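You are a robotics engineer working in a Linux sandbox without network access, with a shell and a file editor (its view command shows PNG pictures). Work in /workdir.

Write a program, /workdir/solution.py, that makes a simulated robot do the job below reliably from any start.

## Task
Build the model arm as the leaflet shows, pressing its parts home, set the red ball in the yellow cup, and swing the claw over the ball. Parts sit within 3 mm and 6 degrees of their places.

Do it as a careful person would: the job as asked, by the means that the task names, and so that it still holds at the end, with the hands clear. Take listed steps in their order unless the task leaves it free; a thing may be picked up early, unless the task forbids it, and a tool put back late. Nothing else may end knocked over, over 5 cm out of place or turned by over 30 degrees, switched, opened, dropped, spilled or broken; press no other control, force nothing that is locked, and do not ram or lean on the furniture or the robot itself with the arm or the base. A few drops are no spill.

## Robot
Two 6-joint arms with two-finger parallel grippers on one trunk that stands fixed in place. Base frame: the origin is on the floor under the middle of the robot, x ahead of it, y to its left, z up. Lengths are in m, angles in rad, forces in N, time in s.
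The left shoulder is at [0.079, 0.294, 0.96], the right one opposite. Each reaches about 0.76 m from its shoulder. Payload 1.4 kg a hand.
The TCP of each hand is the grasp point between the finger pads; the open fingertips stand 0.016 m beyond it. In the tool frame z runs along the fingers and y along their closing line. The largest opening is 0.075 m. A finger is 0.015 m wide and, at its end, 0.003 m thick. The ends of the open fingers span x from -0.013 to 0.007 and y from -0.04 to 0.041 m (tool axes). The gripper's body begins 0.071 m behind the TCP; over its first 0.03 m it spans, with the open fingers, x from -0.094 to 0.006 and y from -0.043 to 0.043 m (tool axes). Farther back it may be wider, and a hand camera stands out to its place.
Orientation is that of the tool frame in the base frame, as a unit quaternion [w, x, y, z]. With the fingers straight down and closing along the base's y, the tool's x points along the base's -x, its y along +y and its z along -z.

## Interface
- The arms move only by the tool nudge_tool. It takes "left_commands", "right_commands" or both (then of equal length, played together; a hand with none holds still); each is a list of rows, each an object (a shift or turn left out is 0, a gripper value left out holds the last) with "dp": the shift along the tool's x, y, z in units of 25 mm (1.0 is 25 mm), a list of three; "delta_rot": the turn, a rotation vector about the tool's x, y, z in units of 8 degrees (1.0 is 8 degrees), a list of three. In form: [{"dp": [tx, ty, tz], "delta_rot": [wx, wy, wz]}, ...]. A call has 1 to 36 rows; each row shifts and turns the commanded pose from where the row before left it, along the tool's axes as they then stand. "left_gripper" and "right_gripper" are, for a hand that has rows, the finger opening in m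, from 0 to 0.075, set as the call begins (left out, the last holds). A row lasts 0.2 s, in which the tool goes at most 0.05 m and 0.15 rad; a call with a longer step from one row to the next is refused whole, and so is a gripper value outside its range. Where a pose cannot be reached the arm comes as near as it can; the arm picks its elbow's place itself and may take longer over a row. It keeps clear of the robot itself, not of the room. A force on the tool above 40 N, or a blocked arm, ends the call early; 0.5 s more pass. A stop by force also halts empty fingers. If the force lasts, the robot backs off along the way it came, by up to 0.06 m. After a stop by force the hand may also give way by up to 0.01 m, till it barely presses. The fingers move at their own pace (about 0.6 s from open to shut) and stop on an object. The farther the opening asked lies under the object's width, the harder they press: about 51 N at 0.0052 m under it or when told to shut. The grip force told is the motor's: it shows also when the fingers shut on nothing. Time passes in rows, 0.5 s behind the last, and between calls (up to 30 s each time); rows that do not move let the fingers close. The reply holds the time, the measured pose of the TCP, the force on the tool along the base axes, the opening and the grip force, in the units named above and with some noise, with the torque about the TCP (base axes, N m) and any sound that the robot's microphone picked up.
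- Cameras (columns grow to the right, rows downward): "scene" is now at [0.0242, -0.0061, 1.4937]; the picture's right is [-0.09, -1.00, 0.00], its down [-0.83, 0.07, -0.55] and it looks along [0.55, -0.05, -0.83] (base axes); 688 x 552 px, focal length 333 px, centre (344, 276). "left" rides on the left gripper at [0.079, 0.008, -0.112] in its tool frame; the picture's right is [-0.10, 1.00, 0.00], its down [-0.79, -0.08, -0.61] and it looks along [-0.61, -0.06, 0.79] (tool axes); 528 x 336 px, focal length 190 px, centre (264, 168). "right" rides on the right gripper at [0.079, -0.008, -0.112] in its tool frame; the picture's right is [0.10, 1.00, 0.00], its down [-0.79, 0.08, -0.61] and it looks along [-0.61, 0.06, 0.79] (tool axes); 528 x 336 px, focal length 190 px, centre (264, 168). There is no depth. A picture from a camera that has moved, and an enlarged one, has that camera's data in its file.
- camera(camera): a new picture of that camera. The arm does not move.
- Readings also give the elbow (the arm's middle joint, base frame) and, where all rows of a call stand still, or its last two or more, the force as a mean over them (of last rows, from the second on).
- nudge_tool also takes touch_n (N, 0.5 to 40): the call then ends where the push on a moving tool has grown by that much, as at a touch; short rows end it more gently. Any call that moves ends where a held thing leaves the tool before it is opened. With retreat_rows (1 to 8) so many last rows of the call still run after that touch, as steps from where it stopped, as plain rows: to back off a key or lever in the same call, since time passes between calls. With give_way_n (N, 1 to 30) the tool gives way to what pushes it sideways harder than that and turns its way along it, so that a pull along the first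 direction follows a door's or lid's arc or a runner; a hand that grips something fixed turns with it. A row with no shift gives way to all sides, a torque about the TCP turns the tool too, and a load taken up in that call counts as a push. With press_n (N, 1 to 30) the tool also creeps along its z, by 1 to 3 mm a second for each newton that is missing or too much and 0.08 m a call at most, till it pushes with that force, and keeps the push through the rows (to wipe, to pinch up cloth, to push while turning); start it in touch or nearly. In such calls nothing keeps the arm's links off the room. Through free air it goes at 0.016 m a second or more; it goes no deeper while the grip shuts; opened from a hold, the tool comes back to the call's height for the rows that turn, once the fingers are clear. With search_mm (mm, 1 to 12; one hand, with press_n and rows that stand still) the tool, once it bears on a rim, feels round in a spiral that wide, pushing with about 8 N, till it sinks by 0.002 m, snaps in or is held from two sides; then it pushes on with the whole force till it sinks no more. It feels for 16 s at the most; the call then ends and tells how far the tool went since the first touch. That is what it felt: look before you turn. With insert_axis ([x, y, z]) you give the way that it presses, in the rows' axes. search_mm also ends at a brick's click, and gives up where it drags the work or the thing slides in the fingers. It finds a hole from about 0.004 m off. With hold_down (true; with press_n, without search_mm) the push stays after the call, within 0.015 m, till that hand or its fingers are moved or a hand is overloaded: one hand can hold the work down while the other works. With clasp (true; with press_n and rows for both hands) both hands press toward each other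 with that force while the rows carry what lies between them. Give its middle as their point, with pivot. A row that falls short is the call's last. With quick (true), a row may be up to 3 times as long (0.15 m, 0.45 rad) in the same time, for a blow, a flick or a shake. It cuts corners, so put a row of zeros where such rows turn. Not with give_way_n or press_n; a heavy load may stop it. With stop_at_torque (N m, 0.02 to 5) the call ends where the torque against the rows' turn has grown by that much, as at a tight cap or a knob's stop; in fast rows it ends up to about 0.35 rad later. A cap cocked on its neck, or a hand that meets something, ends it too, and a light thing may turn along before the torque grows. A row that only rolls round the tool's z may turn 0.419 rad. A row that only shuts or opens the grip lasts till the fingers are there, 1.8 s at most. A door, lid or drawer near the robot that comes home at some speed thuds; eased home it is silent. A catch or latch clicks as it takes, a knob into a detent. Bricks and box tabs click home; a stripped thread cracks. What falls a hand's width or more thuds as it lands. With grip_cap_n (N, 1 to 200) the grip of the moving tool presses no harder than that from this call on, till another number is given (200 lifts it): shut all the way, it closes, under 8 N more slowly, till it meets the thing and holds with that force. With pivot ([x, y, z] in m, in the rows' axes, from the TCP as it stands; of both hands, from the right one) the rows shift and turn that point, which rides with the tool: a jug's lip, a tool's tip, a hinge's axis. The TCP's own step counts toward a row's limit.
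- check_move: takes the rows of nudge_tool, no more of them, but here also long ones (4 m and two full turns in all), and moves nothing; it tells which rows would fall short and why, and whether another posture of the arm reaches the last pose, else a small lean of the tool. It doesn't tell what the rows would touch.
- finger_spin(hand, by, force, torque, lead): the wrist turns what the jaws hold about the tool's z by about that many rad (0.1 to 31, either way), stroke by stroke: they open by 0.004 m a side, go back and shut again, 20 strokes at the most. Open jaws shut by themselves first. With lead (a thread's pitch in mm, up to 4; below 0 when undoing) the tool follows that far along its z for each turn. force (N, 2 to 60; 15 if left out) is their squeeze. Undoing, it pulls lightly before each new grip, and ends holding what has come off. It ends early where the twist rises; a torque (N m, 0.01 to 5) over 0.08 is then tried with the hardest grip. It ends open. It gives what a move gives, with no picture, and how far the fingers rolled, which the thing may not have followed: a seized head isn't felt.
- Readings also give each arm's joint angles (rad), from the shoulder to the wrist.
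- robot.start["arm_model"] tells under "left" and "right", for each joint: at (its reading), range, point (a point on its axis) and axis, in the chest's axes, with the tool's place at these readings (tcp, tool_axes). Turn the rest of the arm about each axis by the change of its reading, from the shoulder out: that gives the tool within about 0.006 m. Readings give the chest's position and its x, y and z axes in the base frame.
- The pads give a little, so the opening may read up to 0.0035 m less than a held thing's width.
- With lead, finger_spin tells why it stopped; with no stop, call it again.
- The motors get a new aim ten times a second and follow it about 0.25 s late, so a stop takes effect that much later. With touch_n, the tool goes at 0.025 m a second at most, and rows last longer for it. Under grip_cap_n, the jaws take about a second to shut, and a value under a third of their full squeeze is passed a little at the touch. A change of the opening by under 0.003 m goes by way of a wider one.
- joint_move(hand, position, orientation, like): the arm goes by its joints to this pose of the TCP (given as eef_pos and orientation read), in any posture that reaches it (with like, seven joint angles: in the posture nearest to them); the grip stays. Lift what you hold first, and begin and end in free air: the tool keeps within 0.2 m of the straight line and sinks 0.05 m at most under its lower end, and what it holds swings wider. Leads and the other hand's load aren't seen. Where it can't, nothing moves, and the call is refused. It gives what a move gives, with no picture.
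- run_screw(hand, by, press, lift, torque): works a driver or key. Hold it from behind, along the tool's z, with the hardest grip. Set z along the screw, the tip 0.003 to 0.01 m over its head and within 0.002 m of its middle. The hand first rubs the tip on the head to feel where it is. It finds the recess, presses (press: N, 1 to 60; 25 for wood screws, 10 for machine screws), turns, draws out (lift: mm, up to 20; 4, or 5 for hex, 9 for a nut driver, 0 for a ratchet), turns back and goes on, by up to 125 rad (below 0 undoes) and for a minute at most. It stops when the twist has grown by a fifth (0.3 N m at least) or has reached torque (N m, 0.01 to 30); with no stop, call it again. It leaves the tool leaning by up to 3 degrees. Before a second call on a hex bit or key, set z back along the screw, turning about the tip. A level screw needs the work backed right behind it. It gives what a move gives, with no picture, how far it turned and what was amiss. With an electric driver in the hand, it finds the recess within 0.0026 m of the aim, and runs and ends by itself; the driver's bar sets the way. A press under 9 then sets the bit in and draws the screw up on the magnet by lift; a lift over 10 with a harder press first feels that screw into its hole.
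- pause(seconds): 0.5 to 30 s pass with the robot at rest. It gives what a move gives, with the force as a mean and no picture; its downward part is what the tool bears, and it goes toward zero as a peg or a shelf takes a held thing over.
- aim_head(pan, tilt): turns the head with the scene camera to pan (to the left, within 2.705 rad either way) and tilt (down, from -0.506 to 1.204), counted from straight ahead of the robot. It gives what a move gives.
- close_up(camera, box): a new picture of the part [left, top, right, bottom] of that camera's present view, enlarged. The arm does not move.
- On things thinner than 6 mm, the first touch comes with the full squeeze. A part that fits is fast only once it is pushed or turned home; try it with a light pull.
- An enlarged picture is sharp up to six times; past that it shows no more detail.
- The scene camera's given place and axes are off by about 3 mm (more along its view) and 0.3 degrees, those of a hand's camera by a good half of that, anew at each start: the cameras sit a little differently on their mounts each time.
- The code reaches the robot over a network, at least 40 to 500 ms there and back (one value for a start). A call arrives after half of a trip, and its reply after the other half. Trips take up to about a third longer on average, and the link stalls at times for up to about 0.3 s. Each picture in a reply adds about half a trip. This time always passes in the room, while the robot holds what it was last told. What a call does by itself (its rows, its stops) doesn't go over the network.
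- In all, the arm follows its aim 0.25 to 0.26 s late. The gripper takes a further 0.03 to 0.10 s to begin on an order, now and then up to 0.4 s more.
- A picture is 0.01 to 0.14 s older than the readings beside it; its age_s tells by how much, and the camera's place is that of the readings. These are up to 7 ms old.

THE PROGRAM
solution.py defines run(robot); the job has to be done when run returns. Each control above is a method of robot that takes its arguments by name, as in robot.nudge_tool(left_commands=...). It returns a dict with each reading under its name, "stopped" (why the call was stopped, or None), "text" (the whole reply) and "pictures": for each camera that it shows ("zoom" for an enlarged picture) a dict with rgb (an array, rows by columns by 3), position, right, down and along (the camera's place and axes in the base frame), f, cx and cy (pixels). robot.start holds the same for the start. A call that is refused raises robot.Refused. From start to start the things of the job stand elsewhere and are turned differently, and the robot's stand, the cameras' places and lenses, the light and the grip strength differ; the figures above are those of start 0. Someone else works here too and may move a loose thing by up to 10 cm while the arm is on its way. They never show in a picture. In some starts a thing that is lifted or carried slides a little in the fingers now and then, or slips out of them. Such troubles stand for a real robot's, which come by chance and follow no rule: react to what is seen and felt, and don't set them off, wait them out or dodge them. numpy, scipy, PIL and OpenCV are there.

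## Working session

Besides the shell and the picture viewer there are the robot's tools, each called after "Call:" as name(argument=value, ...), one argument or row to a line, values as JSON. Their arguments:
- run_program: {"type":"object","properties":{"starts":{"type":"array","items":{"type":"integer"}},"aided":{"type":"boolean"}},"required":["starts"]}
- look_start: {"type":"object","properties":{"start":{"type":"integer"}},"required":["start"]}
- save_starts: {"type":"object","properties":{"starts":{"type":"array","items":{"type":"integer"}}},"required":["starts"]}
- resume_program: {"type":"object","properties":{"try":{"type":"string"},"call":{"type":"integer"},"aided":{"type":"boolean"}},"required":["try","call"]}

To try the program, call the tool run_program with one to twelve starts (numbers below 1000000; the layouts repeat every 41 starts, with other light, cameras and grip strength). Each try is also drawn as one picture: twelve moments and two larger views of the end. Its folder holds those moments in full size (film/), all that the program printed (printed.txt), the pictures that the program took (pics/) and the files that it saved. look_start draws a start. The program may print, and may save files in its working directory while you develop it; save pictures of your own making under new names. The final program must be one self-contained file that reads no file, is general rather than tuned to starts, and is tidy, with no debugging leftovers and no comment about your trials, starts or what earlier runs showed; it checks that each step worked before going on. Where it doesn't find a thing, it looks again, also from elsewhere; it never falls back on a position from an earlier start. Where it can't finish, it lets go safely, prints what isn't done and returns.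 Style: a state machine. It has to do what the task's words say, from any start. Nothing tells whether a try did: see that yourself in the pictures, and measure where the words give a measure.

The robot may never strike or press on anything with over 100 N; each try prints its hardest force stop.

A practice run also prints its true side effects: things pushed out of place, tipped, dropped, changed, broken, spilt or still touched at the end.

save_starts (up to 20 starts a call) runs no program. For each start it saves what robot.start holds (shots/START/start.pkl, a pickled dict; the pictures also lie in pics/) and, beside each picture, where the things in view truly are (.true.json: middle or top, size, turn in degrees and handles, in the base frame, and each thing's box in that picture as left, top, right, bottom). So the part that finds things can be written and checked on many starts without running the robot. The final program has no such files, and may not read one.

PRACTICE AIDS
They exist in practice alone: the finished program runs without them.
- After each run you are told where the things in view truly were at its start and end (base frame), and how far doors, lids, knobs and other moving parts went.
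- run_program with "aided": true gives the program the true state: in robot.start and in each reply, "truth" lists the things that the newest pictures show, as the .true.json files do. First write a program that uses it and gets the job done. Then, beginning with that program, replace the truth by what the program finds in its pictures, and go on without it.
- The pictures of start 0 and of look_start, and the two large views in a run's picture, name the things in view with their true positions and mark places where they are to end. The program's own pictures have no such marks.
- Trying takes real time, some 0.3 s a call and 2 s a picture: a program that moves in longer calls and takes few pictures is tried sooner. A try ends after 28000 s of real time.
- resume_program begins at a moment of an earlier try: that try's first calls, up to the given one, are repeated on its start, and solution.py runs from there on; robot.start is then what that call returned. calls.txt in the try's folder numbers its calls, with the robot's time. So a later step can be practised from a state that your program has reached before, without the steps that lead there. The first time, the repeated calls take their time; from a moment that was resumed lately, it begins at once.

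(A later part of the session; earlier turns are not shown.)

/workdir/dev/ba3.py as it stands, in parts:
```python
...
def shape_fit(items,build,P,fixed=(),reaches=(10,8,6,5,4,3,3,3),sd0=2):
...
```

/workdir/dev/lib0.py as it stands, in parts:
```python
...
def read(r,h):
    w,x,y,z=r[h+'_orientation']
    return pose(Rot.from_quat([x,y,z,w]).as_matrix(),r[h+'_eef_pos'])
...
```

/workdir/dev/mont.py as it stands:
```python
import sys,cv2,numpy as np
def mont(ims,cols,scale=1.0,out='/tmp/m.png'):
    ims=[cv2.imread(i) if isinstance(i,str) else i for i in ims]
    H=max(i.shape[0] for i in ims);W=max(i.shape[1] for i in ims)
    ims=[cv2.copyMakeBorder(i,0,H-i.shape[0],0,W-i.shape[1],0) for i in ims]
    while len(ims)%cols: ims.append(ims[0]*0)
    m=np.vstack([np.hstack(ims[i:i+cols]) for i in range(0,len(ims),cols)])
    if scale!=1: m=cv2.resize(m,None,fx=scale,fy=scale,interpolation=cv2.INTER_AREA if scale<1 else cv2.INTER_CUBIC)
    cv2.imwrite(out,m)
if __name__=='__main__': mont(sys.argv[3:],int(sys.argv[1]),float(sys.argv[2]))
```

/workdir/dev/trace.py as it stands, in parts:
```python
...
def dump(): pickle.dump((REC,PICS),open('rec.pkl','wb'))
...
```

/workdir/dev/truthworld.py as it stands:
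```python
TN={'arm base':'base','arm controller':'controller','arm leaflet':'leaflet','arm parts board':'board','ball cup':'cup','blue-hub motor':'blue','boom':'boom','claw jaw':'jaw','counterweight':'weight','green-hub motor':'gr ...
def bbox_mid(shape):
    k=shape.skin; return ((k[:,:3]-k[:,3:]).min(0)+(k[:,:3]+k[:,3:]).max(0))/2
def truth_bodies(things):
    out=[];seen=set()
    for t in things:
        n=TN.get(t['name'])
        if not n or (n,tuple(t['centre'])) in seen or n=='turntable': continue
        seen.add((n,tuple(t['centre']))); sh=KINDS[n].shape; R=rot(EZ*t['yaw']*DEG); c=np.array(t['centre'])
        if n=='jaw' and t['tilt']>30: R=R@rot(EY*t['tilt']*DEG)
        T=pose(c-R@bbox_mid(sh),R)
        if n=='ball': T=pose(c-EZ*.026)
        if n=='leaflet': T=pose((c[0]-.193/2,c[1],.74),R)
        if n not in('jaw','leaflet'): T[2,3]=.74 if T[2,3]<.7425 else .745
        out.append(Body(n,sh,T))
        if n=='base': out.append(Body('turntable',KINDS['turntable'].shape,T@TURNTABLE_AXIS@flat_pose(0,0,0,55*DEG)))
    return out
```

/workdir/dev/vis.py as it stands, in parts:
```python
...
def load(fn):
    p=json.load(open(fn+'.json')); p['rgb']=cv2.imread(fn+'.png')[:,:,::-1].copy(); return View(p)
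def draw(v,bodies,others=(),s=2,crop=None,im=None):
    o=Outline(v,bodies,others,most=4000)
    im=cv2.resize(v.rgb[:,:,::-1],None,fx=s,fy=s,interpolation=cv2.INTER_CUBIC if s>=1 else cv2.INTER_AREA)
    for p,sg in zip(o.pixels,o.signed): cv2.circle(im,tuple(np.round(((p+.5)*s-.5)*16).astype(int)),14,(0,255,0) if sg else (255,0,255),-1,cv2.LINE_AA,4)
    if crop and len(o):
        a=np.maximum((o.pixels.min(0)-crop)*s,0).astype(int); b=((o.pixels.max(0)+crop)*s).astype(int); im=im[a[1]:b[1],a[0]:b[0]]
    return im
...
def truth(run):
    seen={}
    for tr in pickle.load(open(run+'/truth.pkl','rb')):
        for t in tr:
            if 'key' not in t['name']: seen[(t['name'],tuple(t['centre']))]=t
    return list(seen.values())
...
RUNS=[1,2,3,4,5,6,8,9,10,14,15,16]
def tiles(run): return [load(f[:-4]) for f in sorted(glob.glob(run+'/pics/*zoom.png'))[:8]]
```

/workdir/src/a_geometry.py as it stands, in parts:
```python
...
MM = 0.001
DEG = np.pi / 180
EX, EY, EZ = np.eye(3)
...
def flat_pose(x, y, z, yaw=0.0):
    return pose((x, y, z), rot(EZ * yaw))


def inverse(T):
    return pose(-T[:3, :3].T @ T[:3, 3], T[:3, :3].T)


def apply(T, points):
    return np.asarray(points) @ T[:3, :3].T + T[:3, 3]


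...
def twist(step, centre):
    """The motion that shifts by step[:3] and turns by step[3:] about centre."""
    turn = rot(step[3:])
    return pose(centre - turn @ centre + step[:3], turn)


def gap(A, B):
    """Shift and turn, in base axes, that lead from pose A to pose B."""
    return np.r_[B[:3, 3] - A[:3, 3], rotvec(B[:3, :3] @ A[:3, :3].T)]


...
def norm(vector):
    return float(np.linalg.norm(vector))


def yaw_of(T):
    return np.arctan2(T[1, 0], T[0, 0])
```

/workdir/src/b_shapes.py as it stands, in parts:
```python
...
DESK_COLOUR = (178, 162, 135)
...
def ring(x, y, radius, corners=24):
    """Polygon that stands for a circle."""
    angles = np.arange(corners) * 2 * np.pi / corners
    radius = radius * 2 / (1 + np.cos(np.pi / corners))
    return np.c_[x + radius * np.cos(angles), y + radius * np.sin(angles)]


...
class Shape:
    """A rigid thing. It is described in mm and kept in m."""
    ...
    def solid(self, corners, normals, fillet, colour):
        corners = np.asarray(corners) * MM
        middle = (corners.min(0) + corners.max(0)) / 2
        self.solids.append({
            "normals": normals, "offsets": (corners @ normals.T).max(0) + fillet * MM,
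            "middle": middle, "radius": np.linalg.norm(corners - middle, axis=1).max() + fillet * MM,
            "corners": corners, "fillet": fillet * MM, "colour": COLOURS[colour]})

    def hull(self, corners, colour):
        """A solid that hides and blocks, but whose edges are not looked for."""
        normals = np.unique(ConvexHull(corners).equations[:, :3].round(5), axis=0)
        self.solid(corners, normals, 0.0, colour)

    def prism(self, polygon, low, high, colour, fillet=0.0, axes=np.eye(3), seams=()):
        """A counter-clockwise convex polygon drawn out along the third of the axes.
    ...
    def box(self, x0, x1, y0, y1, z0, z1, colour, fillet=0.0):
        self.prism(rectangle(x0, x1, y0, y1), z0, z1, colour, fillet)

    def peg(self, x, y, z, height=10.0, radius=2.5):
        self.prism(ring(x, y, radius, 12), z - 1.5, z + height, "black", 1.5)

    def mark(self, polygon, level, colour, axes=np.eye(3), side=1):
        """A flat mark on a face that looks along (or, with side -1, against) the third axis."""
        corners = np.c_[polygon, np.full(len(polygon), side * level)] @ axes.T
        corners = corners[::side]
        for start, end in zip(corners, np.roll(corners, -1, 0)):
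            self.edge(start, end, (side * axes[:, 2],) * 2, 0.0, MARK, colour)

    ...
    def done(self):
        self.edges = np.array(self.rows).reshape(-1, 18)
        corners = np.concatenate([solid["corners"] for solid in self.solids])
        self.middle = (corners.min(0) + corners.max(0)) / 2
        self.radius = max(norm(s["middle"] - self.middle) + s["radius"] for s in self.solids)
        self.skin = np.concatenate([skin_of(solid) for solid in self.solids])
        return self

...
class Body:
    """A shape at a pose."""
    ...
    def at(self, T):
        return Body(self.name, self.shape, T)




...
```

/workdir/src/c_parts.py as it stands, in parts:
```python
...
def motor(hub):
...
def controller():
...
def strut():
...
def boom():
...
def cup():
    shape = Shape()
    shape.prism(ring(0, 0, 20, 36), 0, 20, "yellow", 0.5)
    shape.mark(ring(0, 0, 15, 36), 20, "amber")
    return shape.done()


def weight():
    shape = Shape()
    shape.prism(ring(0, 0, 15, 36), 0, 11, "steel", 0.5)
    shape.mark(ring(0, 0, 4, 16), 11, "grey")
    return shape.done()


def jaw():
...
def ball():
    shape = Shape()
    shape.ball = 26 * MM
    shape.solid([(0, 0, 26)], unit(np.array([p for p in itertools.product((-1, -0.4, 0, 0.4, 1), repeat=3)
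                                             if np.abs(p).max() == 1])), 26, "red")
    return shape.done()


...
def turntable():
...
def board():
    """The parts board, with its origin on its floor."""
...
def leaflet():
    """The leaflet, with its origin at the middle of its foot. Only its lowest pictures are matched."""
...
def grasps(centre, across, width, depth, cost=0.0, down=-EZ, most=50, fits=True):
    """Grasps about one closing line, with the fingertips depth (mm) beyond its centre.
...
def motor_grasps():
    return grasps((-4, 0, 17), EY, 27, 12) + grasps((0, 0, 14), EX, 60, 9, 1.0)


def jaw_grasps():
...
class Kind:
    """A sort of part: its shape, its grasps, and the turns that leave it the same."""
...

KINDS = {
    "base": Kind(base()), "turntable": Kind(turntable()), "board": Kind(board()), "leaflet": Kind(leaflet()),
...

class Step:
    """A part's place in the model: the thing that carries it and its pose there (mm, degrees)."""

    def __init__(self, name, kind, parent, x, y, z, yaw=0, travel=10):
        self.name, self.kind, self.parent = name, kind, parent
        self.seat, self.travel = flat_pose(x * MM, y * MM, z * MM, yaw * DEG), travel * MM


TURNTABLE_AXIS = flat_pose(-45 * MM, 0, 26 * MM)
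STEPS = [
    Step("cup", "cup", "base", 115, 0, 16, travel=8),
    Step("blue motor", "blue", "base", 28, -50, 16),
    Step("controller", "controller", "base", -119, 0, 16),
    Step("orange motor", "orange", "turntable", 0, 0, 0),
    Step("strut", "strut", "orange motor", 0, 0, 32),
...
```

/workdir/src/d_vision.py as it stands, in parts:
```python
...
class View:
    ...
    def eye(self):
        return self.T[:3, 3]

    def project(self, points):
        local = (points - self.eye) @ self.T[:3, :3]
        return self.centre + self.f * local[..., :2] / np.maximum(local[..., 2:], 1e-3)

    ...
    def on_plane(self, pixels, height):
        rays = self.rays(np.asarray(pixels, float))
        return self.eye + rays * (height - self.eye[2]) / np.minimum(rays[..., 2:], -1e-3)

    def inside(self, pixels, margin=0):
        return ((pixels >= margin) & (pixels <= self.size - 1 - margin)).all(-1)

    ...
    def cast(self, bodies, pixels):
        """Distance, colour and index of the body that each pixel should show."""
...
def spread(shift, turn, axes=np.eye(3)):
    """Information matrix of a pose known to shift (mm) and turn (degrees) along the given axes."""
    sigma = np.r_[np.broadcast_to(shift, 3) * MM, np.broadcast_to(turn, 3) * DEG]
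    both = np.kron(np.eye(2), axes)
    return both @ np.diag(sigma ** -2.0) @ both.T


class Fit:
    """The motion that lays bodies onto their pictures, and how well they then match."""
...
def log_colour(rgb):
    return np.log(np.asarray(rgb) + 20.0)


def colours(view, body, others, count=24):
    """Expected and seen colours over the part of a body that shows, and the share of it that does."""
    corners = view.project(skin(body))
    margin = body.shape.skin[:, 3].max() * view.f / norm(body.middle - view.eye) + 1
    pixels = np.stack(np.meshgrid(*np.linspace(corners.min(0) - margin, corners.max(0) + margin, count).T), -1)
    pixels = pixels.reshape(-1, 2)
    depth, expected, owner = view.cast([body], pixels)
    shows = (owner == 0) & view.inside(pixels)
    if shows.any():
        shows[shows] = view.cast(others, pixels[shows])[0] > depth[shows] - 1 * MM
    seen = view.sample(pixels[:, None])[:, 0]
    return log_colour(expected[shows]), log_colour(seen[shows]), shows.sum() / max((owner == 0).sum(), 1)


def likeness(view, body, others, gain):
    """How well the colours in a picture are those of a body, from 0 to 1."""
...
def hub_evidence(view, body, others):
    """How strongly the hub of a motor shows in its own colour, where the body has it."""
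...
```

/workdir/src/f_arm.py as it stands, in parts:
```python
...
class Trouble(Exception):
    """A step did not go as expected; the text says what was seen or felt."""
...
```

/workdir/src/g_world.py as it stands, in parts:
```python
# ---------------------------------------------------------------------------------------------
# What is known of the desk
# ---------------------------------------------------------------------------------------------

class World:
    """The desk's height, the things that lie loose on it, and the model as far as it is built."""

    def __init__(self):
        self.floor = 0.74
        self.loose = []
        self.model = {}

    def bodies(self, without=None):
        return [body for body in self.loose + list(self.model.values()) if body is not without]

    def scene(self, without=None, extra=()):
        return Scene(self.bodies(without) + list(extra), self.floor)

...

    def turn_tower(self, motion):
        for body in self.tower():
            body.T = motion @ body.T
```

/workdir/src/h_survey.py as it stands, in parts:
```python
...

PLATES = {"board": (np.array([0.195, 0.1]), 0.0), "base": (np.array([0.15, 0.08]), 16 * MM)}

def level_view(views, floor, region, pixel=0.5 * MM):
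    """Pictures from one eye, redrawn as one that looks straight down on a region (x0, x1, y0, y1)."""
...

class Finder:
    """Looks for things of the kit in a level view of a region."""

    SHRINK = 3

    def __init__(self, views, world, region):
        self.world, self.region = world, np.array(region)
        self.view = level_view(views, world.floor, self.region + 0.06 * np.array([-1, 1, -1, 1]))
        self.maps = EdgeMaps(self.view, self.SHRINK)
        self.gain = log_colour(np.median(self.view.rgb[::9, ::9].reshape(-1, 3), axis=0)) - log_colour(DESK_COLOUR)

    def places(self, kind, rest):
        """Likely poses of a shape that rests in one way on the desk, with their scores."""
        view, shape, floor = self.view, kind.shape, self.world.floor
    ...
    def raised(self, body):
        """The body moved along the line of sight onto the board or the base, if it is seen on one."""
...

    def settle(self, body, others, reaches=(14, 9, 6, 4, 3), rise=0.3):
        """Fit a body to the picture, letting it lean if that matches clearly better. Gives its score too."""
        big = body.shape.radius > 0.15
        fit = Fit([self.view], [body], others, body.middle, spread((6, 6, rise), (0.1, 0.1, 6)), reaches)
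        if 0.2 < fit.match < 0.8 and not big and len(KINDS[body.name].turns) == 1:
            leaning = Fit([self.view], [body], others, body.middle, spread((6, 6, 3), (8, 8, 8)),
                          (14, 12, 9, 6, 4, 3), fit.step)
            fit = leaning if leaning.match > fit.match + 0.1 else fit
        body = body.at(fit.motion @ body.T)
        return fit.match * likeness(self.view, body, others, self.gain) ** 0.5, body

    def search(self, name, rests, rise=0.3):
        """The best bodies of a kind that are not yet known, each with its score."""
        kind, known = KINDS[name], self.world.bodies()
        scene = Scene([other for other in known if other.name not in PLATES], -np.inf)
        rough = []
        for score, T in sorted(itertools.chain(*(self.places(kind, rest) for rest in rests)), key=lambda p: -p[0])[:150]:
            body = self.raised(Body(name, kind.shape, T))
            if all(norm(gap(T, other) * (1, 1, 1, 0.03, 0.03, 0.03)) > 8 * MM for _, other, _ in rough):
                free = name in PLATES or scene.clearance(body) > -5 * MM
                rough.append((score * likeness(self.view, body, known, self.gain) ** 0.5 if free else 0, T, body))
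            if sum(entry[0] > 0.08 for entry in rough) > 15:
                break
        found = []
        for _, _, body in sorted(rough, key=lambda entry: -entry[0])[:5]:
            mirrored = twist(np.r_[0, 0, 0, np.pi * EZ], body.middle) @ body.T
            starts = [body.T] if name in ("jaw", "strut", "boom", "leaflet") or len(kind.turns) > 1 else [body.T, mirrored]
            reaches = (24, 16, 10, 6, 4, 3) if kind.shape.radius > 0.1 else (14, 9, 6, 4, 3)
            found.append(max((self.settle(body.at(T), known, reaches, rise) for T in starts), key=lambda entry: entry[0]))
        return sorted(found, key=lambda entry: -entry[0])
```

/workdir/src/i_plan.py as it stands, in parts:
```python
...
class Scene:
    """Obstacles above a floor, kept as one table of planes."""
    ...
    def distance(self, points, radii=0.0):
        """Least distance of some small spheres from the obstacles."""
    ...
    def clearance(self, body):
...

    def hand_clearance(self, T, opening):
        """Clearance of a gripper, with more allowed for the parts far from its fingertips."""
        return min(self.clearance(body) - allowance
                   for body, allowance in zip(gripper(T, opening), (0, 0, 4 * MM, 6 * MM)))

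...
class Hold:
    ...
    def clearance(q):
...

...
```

View /tmp/m.png

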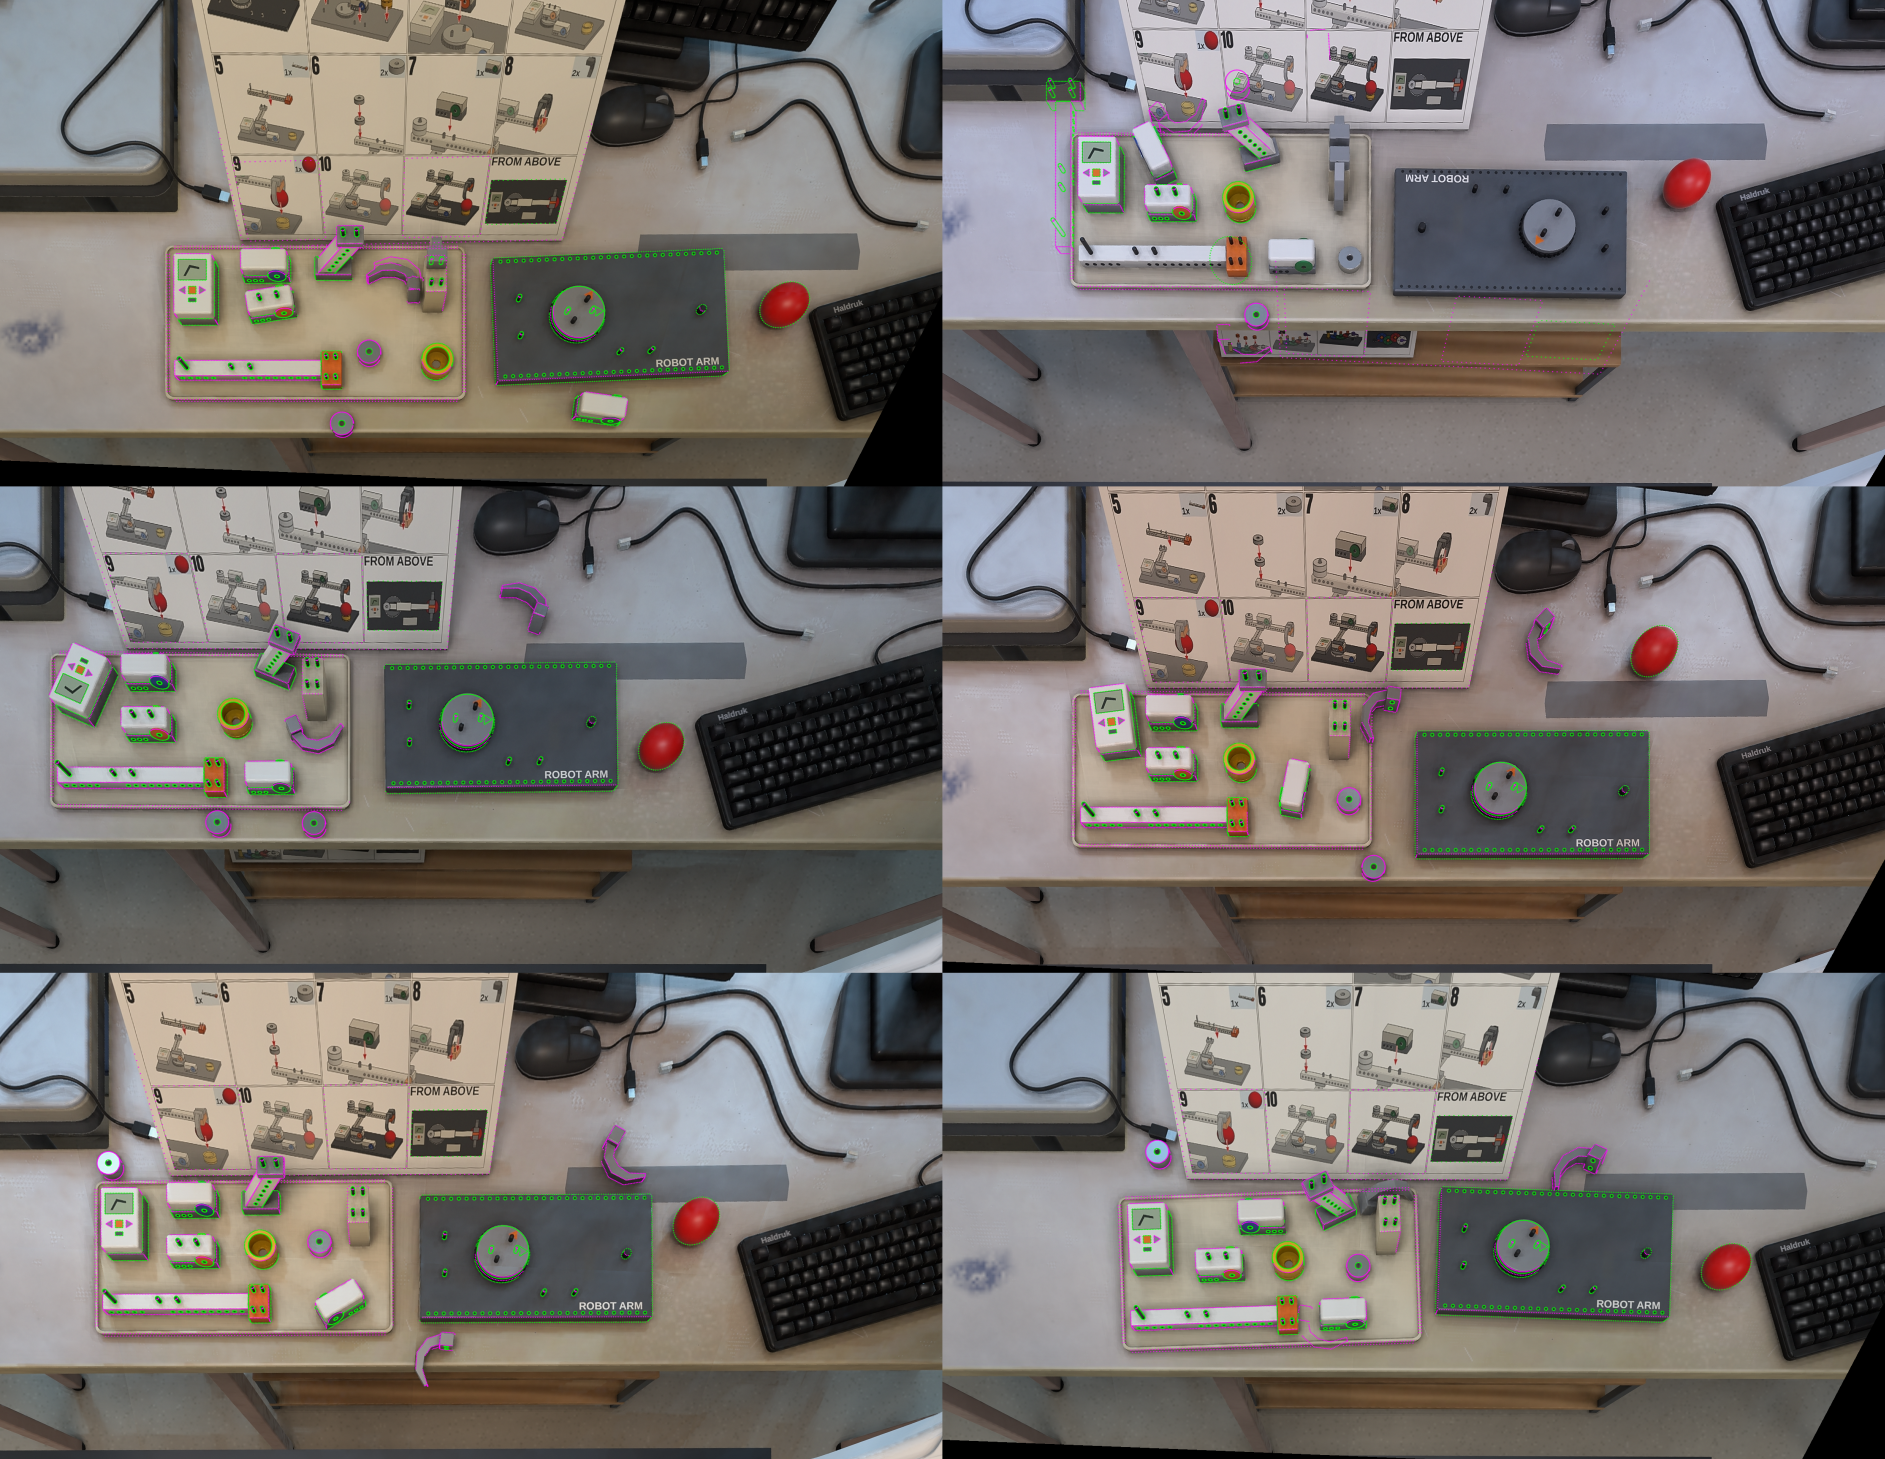

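```bash
cd /workdir; python3 - <<'P'
s=open('/workdir/src/d_vision.py').read()
s=s.replace('''    shows = (owner == 0) & view.inside(pixels)
''','''    shows = (owner == 0) & view.inside(pixels)
    whole = max(shows.sum(), 1)
''').replace("shows.sum() / max((owner == 0).sum(), 1)","shows.sum() / whole")
open('/workdir/src/d_vision.py','w').write(s)
s=open('/workdir/src/c_parts.py').read()
a=s.index('KINDS = {'); b=s.index('class Step:')
s=s[:a]+'''FALLEN_MOTOR = [EZ, EY, -EY, -EZ]
LYING_JAW = [(-1, -0.2, 0.01), (1, -0.2, 0.01), (0, -0.84, -0.55), (0, 0.86, 0.51)]
LEANING_JAW = [(-1, y - 0.2, z) for y, z in 0.45 * ring(0, 0, 1, 6)]
KINDS = {
    "base": Kind(base()), "turntable": Kind(turntable()), "leaflet": Kind(leaflet()), "board": Kind(board()),
    "ball": Kind(ball(), grasps((0, 0, 26), EY, 52, 11, most=40)[:9], 18),
    "cup": Kind(cup(), grasps((0, 0, 11), EY, 40, 8, most=40)[:9], 18, [EZ, -EZ, EX]),
    "controller": Kind(controller(), grasps((0, 0, 18), EX, 48, 13), 1, [EZ, -EZ, EX, -EX]),
    "boom": Kind(boom(), grasps((0, 0, 8.5), EY, 20, 6) + grasps((45, 0, 8.5), EY, 20, 6, fits=False)
                 + grasps((95, 0, 8.5), EY, 20, 6, 0.7, fits=False), 1, [EZ, (0.06, 1, 0), (0.06, -1, 0)]),
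    "strut": Kind(strut(), grasps((5, 0, 35), EY, 20, 12) + grasps((0, 0, 7.5), EX, 48, 5, 1.0)
                  + grasps((25, 0, 71), EX, 32, 5, 1.5, fits=False)
                  + grasps((25, 0, 70), EY, 22, 10, 0.5, fits=False), 1, [EZ, EY, -EY]),
    "orange": Kind(motor("orange"), motor_grasps(), 1, FALLEN_MOTOR[:3]),
    "blue": Kind(motor("blue"), motor_grasps(), 1, FALLEN_MOTOR),
    "green": Kind(motor("green"), motor_grasps(), 1, FALLEN_MOTOR),
    "weight": Kind(weight(), grasps((0, 0, 6), EY, 30, 4.5, most=40)[:9], 18, [EZ, EX]),
    "jaw": Kind(jaw(), jaw_grasps(), 1, LYING_JAW + LEANING_JAW),
}
STAND_SEATS = [flat_pose(152 * MM, 49 * MM, 52 * MM), flat_pose(152 * MM, 23 * MM, 52 * MM, np.pi)]


'''+s[b:]
open('/workdir/src/c_parts.py','w').write(s)
s=open('/workdir/src/h_survey.py').read()
a=s.index('    def search(self')
s=s[:a]+'''    def search(self, name, rests, rise=0.3):
        """The body of a kind that matches best among those not yet known, with its score."""
        kind, known = KINDS[name], self.world.bodies()
        scene = Scene([other for other in known if other.name not in PLATES], -np.inf)
        for rest in rests:
            if (name, rest.tobytes()) not in self.tried:
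                self.tried[name, rest.tobytes()] = self.places(kind, rest)
        places = itertools.chain(*(self.tried[name, rest.tobytes()] for rest in rests))
        rough = []
        for score, T in sorted(places, key=lambda place: -place[0])[:200]:
            body = self.raised(Body(name, kind.shape, T))
            if all(norm(gap(T, other) * (1, 1, 1, 0.03, 0.03, 0.03)) > 8 * MM for _, other, _ in rough):
                free = name in PLATES or scene.clearance(body) > -5 * MM
                rough.append((score * likeness(self.view, body, known, self.gain) ** 0.5 if free else 0, T, body))
            if sum(entry[0] > 0.08 for entry in rough) > 15:
                break
        starts = [body for score, _, body in sorted(rough, key=lambda entry: -entry[0])[:6] if score > 0]
        if name == "jaw":
            starts = [Body(name, kind.shape, other.T @ seat) for other in known if other.name == "board"
                      for seat in STAND_SEATS] + starts
        best = (0.0, None)
        for body in starts:
            ways = [body, mirrored(body)] if name in ("base", "board", "controller") else [body]
            for score, found in (self.settle(way, known, rise) for way in ways):
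                if score > best[0] and (name in PLATES or scene.clearance(found) > -3 * MM):
                    best = (score, found)
            if best[0] > 0.66:
                break
        return best

    def find(self, name):
        """A body of a kind in its usual way of resting, or else in any other."""
        rests = KINDS[name].rests
        best = self.search(name, rests[:1], 0.3 if self.world.model else 10)
        if best[0] < 0.58 and len(rests) > 1:
            best = max(best, self.search(name, rests[1:]), key=lambda entry: entry[0])
        return self.named(best[1]) if best[0] > self.ENOUGH else None

    def named(self, body):
        """A motor is told from the others, and its ends apart, by the colour of its hub."""
        if body.name not in ("orange", "blue", "green"):
            return body
        known = self.world.bodies()
        taken = [other.name for other in known] + [load.name for load in self.world.carried]
        names = [name for name in (("orange",) if body.name == "orange" else ("blue", "green")) if name not in taken]
        ways = [self.settle(Body(name, KINDS[name].shape, T), known)[1]
                for name in names for T in (body.T, mirrored(body).T)]
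        return max(ways, key=lambda way: hub_evidence(self.view, way, known))

    def find_model(self):
        """Place the base with all that is on it, and read how the turntable stands."""
        world = self.world
        fixed = [body for body in world.model.values() if body not in world.tower()] if world.model else []
        fit = fixed and Fit([self.view], fixed, world.loose + world.tower(), fixed[0].middle,
                            spread((5, 5, 0.1), (0.05, 0.05, 3)), (14, 9, 6, 4, 3))
        if fit and fit.matches[0] > 0.55:
            world.move_model(fit.motion)
        else:
            model, world.model = world.model, {}
            score, base = self.search("base", KINDS["base"].rests, 0.3 if model else 10)
            world.model = model
            if score < 0.35:
                raise Trouble("the base is not to be seen")
            if model:
                world.move_model(base.T @ inverse(model["base"].T))
            else:
                world.floor = base.T[2, 3]
                world.model = {"base": base,
                               "turntable": Body("turntable", KINDS["turntable"].shape, base.T @ TURNTABLE_AXIS)}
        tower, axis = world.tower(), world.model["turntable"].T[:3, 3]
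        others = [body for body in world.bodies() if body not in tower]
        best = None
        for angle in sorted(range(-180, 180, 20 if len(tower) == 1 else 10), key=abs):
            fit = Fit([self.view], tower, others, axis, spread(0.05, (0.02, 0.02, 20)), (14, 9, 5, 3),
                      np.r_[0, 0, 0, EZ * angle * DEG])
            best = fit if best is None or fit.match > best.match else best
            if len(tower) > 1 and best.match > 0.7:
                break
        world.turn_tower(best.motion)

    def find_clutter(self):
        """Large dark things that are not of the kit, as blocks to keep clear of."""
        view, world, step = self.view, self.world, 6
        small = cv2.blur(view.rgb, (step, step))[::step, ::step]
        light = (log_colour(small) - log_colour(DESK_COLOUR) - self.gain).max(2)
        dark = cv2.morphologyEx(((light < -0.6) & small.any(2)).astype(np.uint8), cv2.MORPH_OPEN, np.ones((4, 4)))
        rows, columns = np.nonzero(dark)
        known = view.cast(world.loose + list(world.model.values()), np.c_[columns, rows] * float(step))[2] >= 0
        dark[rows[known], columns[known]] = 0
        dark = cv2.morphologyEx(cv2.morphologyEx(dark, cv2.MORPH_OPEN, np.ones((4, 4))), cv2.MORPH_CLOSE, np.ones((5, 5)))
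        parts = Scene([body for body in world.loose if KINDS[body.name].holds], -np.inf)
        world.clutter = []
        for contour in cv2.findContours(dark, cv2.RETR_EXTERNAL, cv2.CHAIN_APPROX_SIMPLE)[0]:
            if cv2.contourArea(contour) > 200:
                outline = cv2.approxPolyDP(cv2.convexHull(contour), 1, True)[:, 0] * step
                foot, shape = view.on_plane(outline, world.floor), Shape()
                shape.hull(np.r_[foot, foot + 0.035 * EZ] / MM, "black")
                block = Body("clutter", shape.done(), np.eye(4))
                if parts.clearance(block) > -5 * MM:
                    world.clutter.append(block)

    def survey(self):
        """Check all that is known against the picture, and search for what is missing. Gives its names."""
        world = self.world
        world.clutter = []
        self.find_model()
        for body in list(world.loose):
            if self.view.inside(self.view.project(body.middle), 40):
                score, found = self.settle(body, world.bodies(body))
                if score > self.ENOUGH - 0.05 or body.name == "leaflet":
                    body.T = found.T
                else:
                    world.loose.remove(body)
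        for name in world.missing():
            found = self.find(name if name in world.missing() else world.missing()[0])
            world.loose += [found] if found else []
        self.find_clutter()
        return world.missing()
'''
s=s.replace('''    def settle(self, body, others, reaches=(14, 9, 6, 4, 3), rise=0.3):''','''    def settle(self, body, others, rise=0.3):''').replace('''        big = body.shape.radius > 0.15
''','''        big = body.shape.radius > 0.15
        reaches = (24, 16, 12, 9, 6, 4, 3) if body.shape.radius > 0.1 else (14, 9, 6, 4, 3)
''').replace("    SHRINK = 3\n","    SHRINK = 3\n    ENOUGH = 0.42\n").replace("self.world, self.region = world, np.array(region)","self.world, self.region, self.tried = world, np.array(region), {}")
s=s.replace("self.region + 0.06 * np.array([-1, 1, -1, 1])","self.region + (-0.05, 0.1, -0.08, 0.06)")
s=s.replace('class Finder:','''def mirrored(body):
    """The body turned by half a turn where it lies."""
    return body.at(twist(np.r_[0, 0, 0, np.pi * EZ], body.middle) @ body.T)


class Finder:''')
s=s.replace("            found = self.find(name if name in world.missing() else world.missing()[0])\n","            found = self.find(name if name in world.missing() else \"blue\")\n")
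s=s.replace("best = self.search(name, rests[:1], 0.3 if self.world.model else 10)","best = self.search(name, rests[:1])")
open('/workdir/src/h_survey.py','w').write(s)
s=open('/workdir/src/g_world.py').read()
s=s.replace('''        self.loose = []
        self.model = {}
''','''        self.loose, self.carried, self.clutter = [], [], []
        self.model = {}

    def missing(self):
        """The kinds of the things that are not accounted for, large ones first."""
        names = ["leaflet", "board"] + [step.kind for step in STEPS]
        for body in self.loose + self.carried + list(self.model.values())[2:]:
            names.remove(body.name)
        return sorted(names, key=list(KINDS).index)
''').replace("self.loose + list(self.model.values()) if body is not without]","self.loose + list(self.model.values()) + self.clutter if body is not without]")
s+='''
    def move_model(self, motion):
        for body in self.model.values():
            body.T = motion @ body.T
'''
open('/workdir/src/g_world.py','w').write(s)
P
cat > /tmp/a.py <<'P'
exec(open('dev/vis.py').read()); exec(open('dev/truthworld.py').read())
_s=Finder.search; LOG=[]
def s2(self,n,r,*a):
    x=_s(self,n,r,*a); LOG.append('%s%s %.2f'%(n[:4],'+' if len(r)>1 else '',x[0])); return x
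Finder.search=s2
for s in map(int,sys.argv[1:]):
    LOG.clear(); r='runs/009_start%d'%s; t0=time.time(); w=World(); F=Finder(tiles(r),w,(.24,.76,-.66,.44)); tb=truth_bodies(truth(r)); m=F.survey(); t1=time.time()
    bad=[]
    for t in tb:
        c=[b for b in w.bodies() if b.name==t.name and norm((b.middle-t.middle)[:2])<.022]
        if not c: bad.append(t.name)
        elif t.name not in('jaw','cup','weight','ball','turntable') and abs(gap(t.T,c[0].T)[5])>.1: bad.append(t.name+' yaw')
    print(s,'%.0fs'%(t1-t0),'missing',m,'BAD',bad,'tt %.1f'%np.degrees(gap(w.model['base'].T,w.model['turntable'].T)[5]),len(w.clutter),[l for l in LOG if float(l.split()[1])<.6],end=' ')
    pickle.dump((w.floor,[(b.name,b.T) for b in w.loose],{n:b.T for n,b in w.model.items()},[(b.shape.solids[0]['corners']) for b in w.clutter]),open('dev/world%d.pkl'%s,'wb'))
    im=draw(F.view,w.loose+list(w.model.values()),s=1)
    for b in w.clutter: c=b.shape.solids[0]['corners']; cv2.polylines(im,[F.view.project(c[:len(c)//2]).astype(np.int32)],True,(0,255,255),3)
    cv2.imwrite('/tmp/s%d.png'%s,im); t0=time.time(); F.survey(); print('again %.0fs'%(time.time()-t0))
P
(python3 /tmp/a.py 1 2 3 4 5 6 > /tmp/o1 & python3 /tmp/a.py 8 9 10 14 15 16 >/tmp/o2; wait); cat /tmp/o1 /tmp/o2;  python3 dev/mont.py 2 0.3 /tmp/s{1,2,4,6}.png
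```

```text
1 25s missing [] BAD ['weight', 'jaw'] tt 51.4 3 ['ball 0.58'] again 2s
2 34s missing ['blue'] BAD ['weight', 'jaw', 'blue'] tt 55.0 3 ['base 0.58', 'ball 0.52', 'cup 0.52', 'cup+ 0.44', 'blue 0.20', 'blue+ 0.36'] again 4s
3 25s missing [] BAD ['weight', 'jaw'] tt 55.0 3 ['ball 0.57'] again 2s
4 27s missing [] BAD ['weight'] tt -124.8 4 ['boar 0.48', 'ball 0.46'] again 2s
5 31s missing [] BAD ['weight', 'jaw'] tt 55.3 4 ['ball 0.47', 'cup 0.51', 'cup+ 0.39'] again 2s
6 25s missing [] BAD ['weight', 'jaw'] tt 55.1 4 ['ball 0.56'] again 2s
8 24s missing [] BAD ['weight'] tt 55.1 3 ['cup 0.59'] again 2s
9 24s missing [] BAD ['weight', 'jaw'] tt 55.2 3 ['boar 0.45', 'ball 0.53'] again 2s
10 23s missing [] BAD ['jaw', 'weight'] tt 54.7 2 ['ball 0.48'] again 2s
14 30s missing [] BAD ['jaw', 'weight'] tt 55.1 4 ['boar 0.53', 'cup 0.56', 'cup+ 0.48'] again 3s
15 27s missing [] BAD ['weight', 'jaw'] tt 55.1 4 [] again 3s
16 28s missing [] BAD ['weight', 'jaw'] tt 55.1 3 ['ball 0.51', 'cup 0.54', 'cup+ 0.42'] again 2s
```

```bash
cd /workdir; python3 - <<'P'
s=open('/workdir/src/h_survey.py').read()
s=s.replace("    ENOUGH = 0.42\n","")
s=s.replace('''PLATES = {''','''PLAINER = {"ball": 0.2, "cup": 0.12, "board": 0.15, "leaflet": 0.12}
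PLATES = {''')
s=s.replace("return fit.match * likeness(self.view, body, others, self.gain) ** 0.5, body","return fit.match * likeness(self.view, body, others, self.gain) ** 0.5 + PLAINER.get(body.name, 0), body")
s=s.replace("self.ENOUGH - 0.05","0.38").replace("self.ENOUGH","0.43")
s=s.replace("free = name in PLATES or scene.clearance(body) > -5 * MM","free = name in PLATES or scene.leaves_room(body, 5 * MM)").replace("(name in PLATES or scene.clearance(found) > -3 * MM)","(name in PLATES or scene.leaves_room(found, 3 * MM))")
s=s.replace('''        best = None
        for angle in sorted(range(-180, 180, 20 if len(tower) == 1 else 10), key=abs):
''','''        best, now = None, world.swing()
        for angle in [0] + sorted(np.arange(-45, 56, 10) - now / DEG, key=abs):
''').replace("            if len(tower) > 1 and best.match > 0.7:","            if best.match > 0.8:").replace("(14, 9, 5, 3),\n","(14, 9, 6, 4, 3, 3),\n")
open('/workdir/src/h_survey.py','w').write(s)
s=open('/workdir/src/i_plan.py').read()
s=s.replace('''    def hand_clearance(self''','''    def leaves_room(self, body, slack):
        cores = apply(body.T, [solid["middle"] for solid in body.shape.solids])
        return self.distance(cores) > 0 and self.clearance(body) > -slack

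    def hand_clearance(self''')
open('/workdir/src/i_plan.py','w').write(s)
s=open('/workdir/src/g_world.py').read()
s=s.replace('''    def turn_tower(''','''    def swing(self):
        """The angle from the cup to the claw, about the turntable's axis."""
        return yaw_of(inverse(self.model["base"].T) @ self.model["turntable"].T)

    def turn_tower(''')
open('/workdir/src/g_world.py','w').write(s)
s=open('/workdir/src/c_parts.py').read()
s=s.replace("FALLEN_MOTOR = [EZ, EY, -EY, -EZ]","FALLEN_MOTOR = [EZ, EY, -EY, (0.25, 0, 1), (-0.25, 0, 1), (0, 0.25, 1), (0, -0.25, 1), -EZ]").replace("FALLEN_MOTOR[:3]","FALLEN_MOTOR[:-1]")
open('/workdir/src/c_parts.py','w').write(s)
P
(python3 /tmp/a.py 1 2 3 4 5 6 > /tmp/o1 & python3 /tmp/a.py 8 9 10 14 15 16 >/tmp/o2; wait); cat /tmp/o1 /tmp/o2;  python3 dev/mont.py 2 0.36 /tmp/s{1,2,4,6}.png
```

```text
1 27s missing [] BAD [] tt 51.2 3 [] again 2s
2 37s missing ['blue'] BAD ['blue'] tt 55.0 3 ['base 0.58', 'blue 0.20', 'blue+ 0.36'] again 3s
3 24s missing [] BAD [] tt 55.0 3 [] again 1s
4 20s missing [] BAD [] tt 53.8 4 [] again 2s
5 25s missing [] BAD [] tt 55.3 4 ['weig 0.55', 'weig 0.48', 'jaw 0.58'] again 2s
6 37s missing [] BAD ['jaw'] tt 55.1 4 ['jaw 0.29', 'jaw+ 0.44'] again 3s
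8 25s missing [] BAD [] tt 55.1 3 [] again 2s
9 25s missing [] BAD [] tt 55.2 3 [] again 2s
10 41s missing [] BAD ['jaw'] tt 54.8 2 ['jaw 0.35', 'jaw+ 0.50'] again 1s
14 20s missing [] BAD [] tt 55.1 4 [] again 2s
15 22s missing [] BAD [] tt 55.1 4 [] again 2s
16 19s missing [] BAD [] tt 55.1 3 [] again 1s
```

View /tmp/m.png

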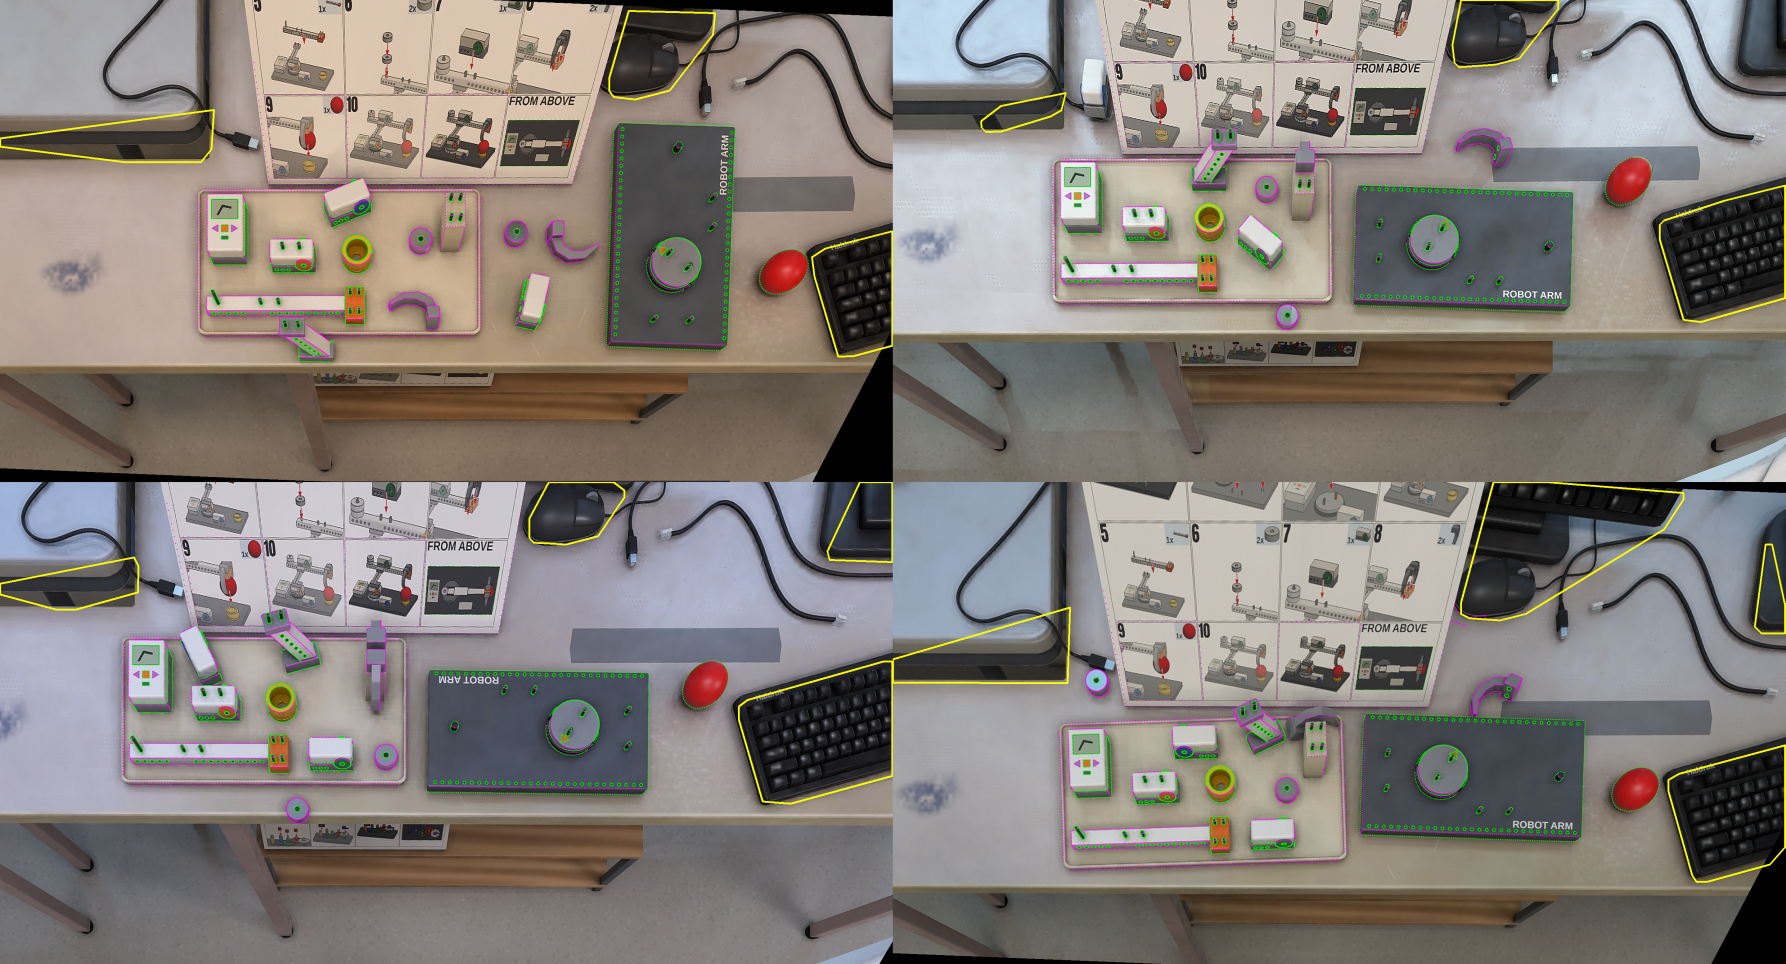

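```bash
cd /workdir; cat >> dev/vis.py <<'P'
def world(s):
    w=World(); w.floor,l,m,c=pickle.load(open('/workdir/dev/world%d.pkl'%s,'rb')); w.loose=[Body(n,KINDS[n].shape,T) for n,T in l]; w.model={n:Body(n,KINDS[n].shape,T) for n,T in m.items()}
    for k in c: sh=Shape(); sh.hull(k/MM,'black'); w.clutter.append(Body('clutter',sh.done(),np.eye(4)))
    return w
P
cat > /tmp/b.py <<'P'
exec(open('dev/vis.py').read()); exec(open('dev/truthworld.py').read()); exec(open('dev/ba3.py').read())
P=dict(z=16,dy=74.4,cx=-119,cy=24,m0=8,m1=48,my=-50,ux=115,uh=7.6,ph=10,tx=-45,ty=0,gr=35,gz=21.5,tr=33,tz=26,p0=-16,p1=16,tph=10,a0=21.2,a1=31.4,aw=6.3,ang=55)
def build(P):
    globals().update(P); s=Shape(3); s.box(-150,150,-80,80,0,z,'slate',1.5)
    for x,y in itertools.product(range(-140,141,10),(-dy,dy)): s.mark(ring(x,y,2,8),z,'black')
    for x,y in((cx,cy),(cx,-cy),(m0,my),(m1,my)): s.peg(x,y,z,ph)
    s.peg(ux,0,z,uh,4.8); s.prism(ring(tx,ty,gr,36),z,gz,'black'); s.prism(ring(tx,ty,tr,48),gz,tz,'silver',.6); c,d=np.cos(ang*DEG),np.sin(ang*DEG)
    for p in(p0,p1): s.peg(tx+c*p,ty+d*p,tz,tph)
    s.mark([(tx+c*x-d*y,ty+d*x+c*y) for x,y in((a0,-aw),(a1,0),(a0,aw))],tz,'orange')
    return s.done()
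items=[]
for s in RUNS:
    w=world(s); b=w.model['base']; c=b.middle; v=level_view(tiles('runs/009_start%d'%s),w.floor,(c[0]-.18,c[0]+.2,c[1]-.2,c[1]+.18))
    items+=[[[v],b.at(b.T),w.loose,spread(3,.5)] for _ in range(3 if s in(1,4) else 1)]
shape_fit(items,build,P,reaches=(6,5,4,3,3,3))
ims=[draw(it[0][0],[it[1]],s=1,crop=5) for it in items[2:7:3]]
for s,n,c in((2,'blue',(.69,.2)),(6,'jaw',(.518,-.086)),(10,'jaw',(.499,-.178))):
    w=world(s); v=level_view(tiles('runs/009_start%d'%s),w.floor,(c[0]-.07,c[0]+.09,c[1]-.08,c[1]+.08),.3*MM); ims.append(draw(v,w.loose,s=1)); print([t for t in truth('runs/009_start%d'%s) if n in t['name']],[(b.middle,b.T[2,:3]) for b in w.loose if b.name==n])
mont(ims,3)
P
python3 /tmp/b.py
```

```text
0.823 1.41; 0.823 1.03; 0.814 0.83; 0.797 0.7; 0.798 0.68; 0.797 0.68; 
z=14.0 dy=74.6 cx=-119.3 cy=24.2 m0=7.9 m1=48.0 my=-50.4 ux=115.2 uh=7.4 ph=10.1 tx=-45.1 ty=0.0 gr=35.3 gz=20.4 tr=33.1 tz=25.6 p0=-16.1 p1=16.1 tph=10.3 a0=20.9 a1=31.4 aw=6.6 ang=55.0
[{'name': 'blue-hub motor', 'centre': [0.724, 0.21, 0.763], 'size': [0.06, 0.028, 0.032], 'yaw': 178.0, 'tilt': 13, 'foot_top_z': [0.74, 0.785]}] []
[{'name': 'claw jaw', 'centre': [0.556, -0.326, 0.751], 'size': [0.024, 0.046, 0.067], 'yaw': -121.0, 'tilt': 89, 'foot_top_z': [0.734, 0.767]}, {'name': 'claw jaw', 'centre': [0.518, -0.086, 0.757], 'size': [0.024, 0.046, 0.067], 'yaw': -167.0, 'tilt': 61, 'foot_top_z': [0.72, 0.793]}] [(array([ 0.55, -0.33,  0.75]), array([-0.98, -0.2 ,  0.01])), (array([ 0.68, -0.29,  0.76]), array([-0.83, -0.56,  0.  ]))]
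[{'name': 'claw jaw', 'centre': [0.499, -0.178, 0.754], 'size': [0.024, 0.046, 0.067], 'yaw': 90.0, 'tilt': 89, 'foot_top_z': [0.739, 0.769]}, {'name': 'claw jaw', 'centre': [0.605, -0.02, 0.756], 'size': [0.024, 0.046, 0.067], 'yaw': -110.0, 'tilt': 89, 'foot_top_z': [0.739, 0.772]}] [(array([ 0.61, -0.02,  0.75]), array([-0.98, -0.2 ,  0.01])), (array([0.69, 0.12, 0.76]), array([ 0.02, -0.8 , -0.6 ]))]
```

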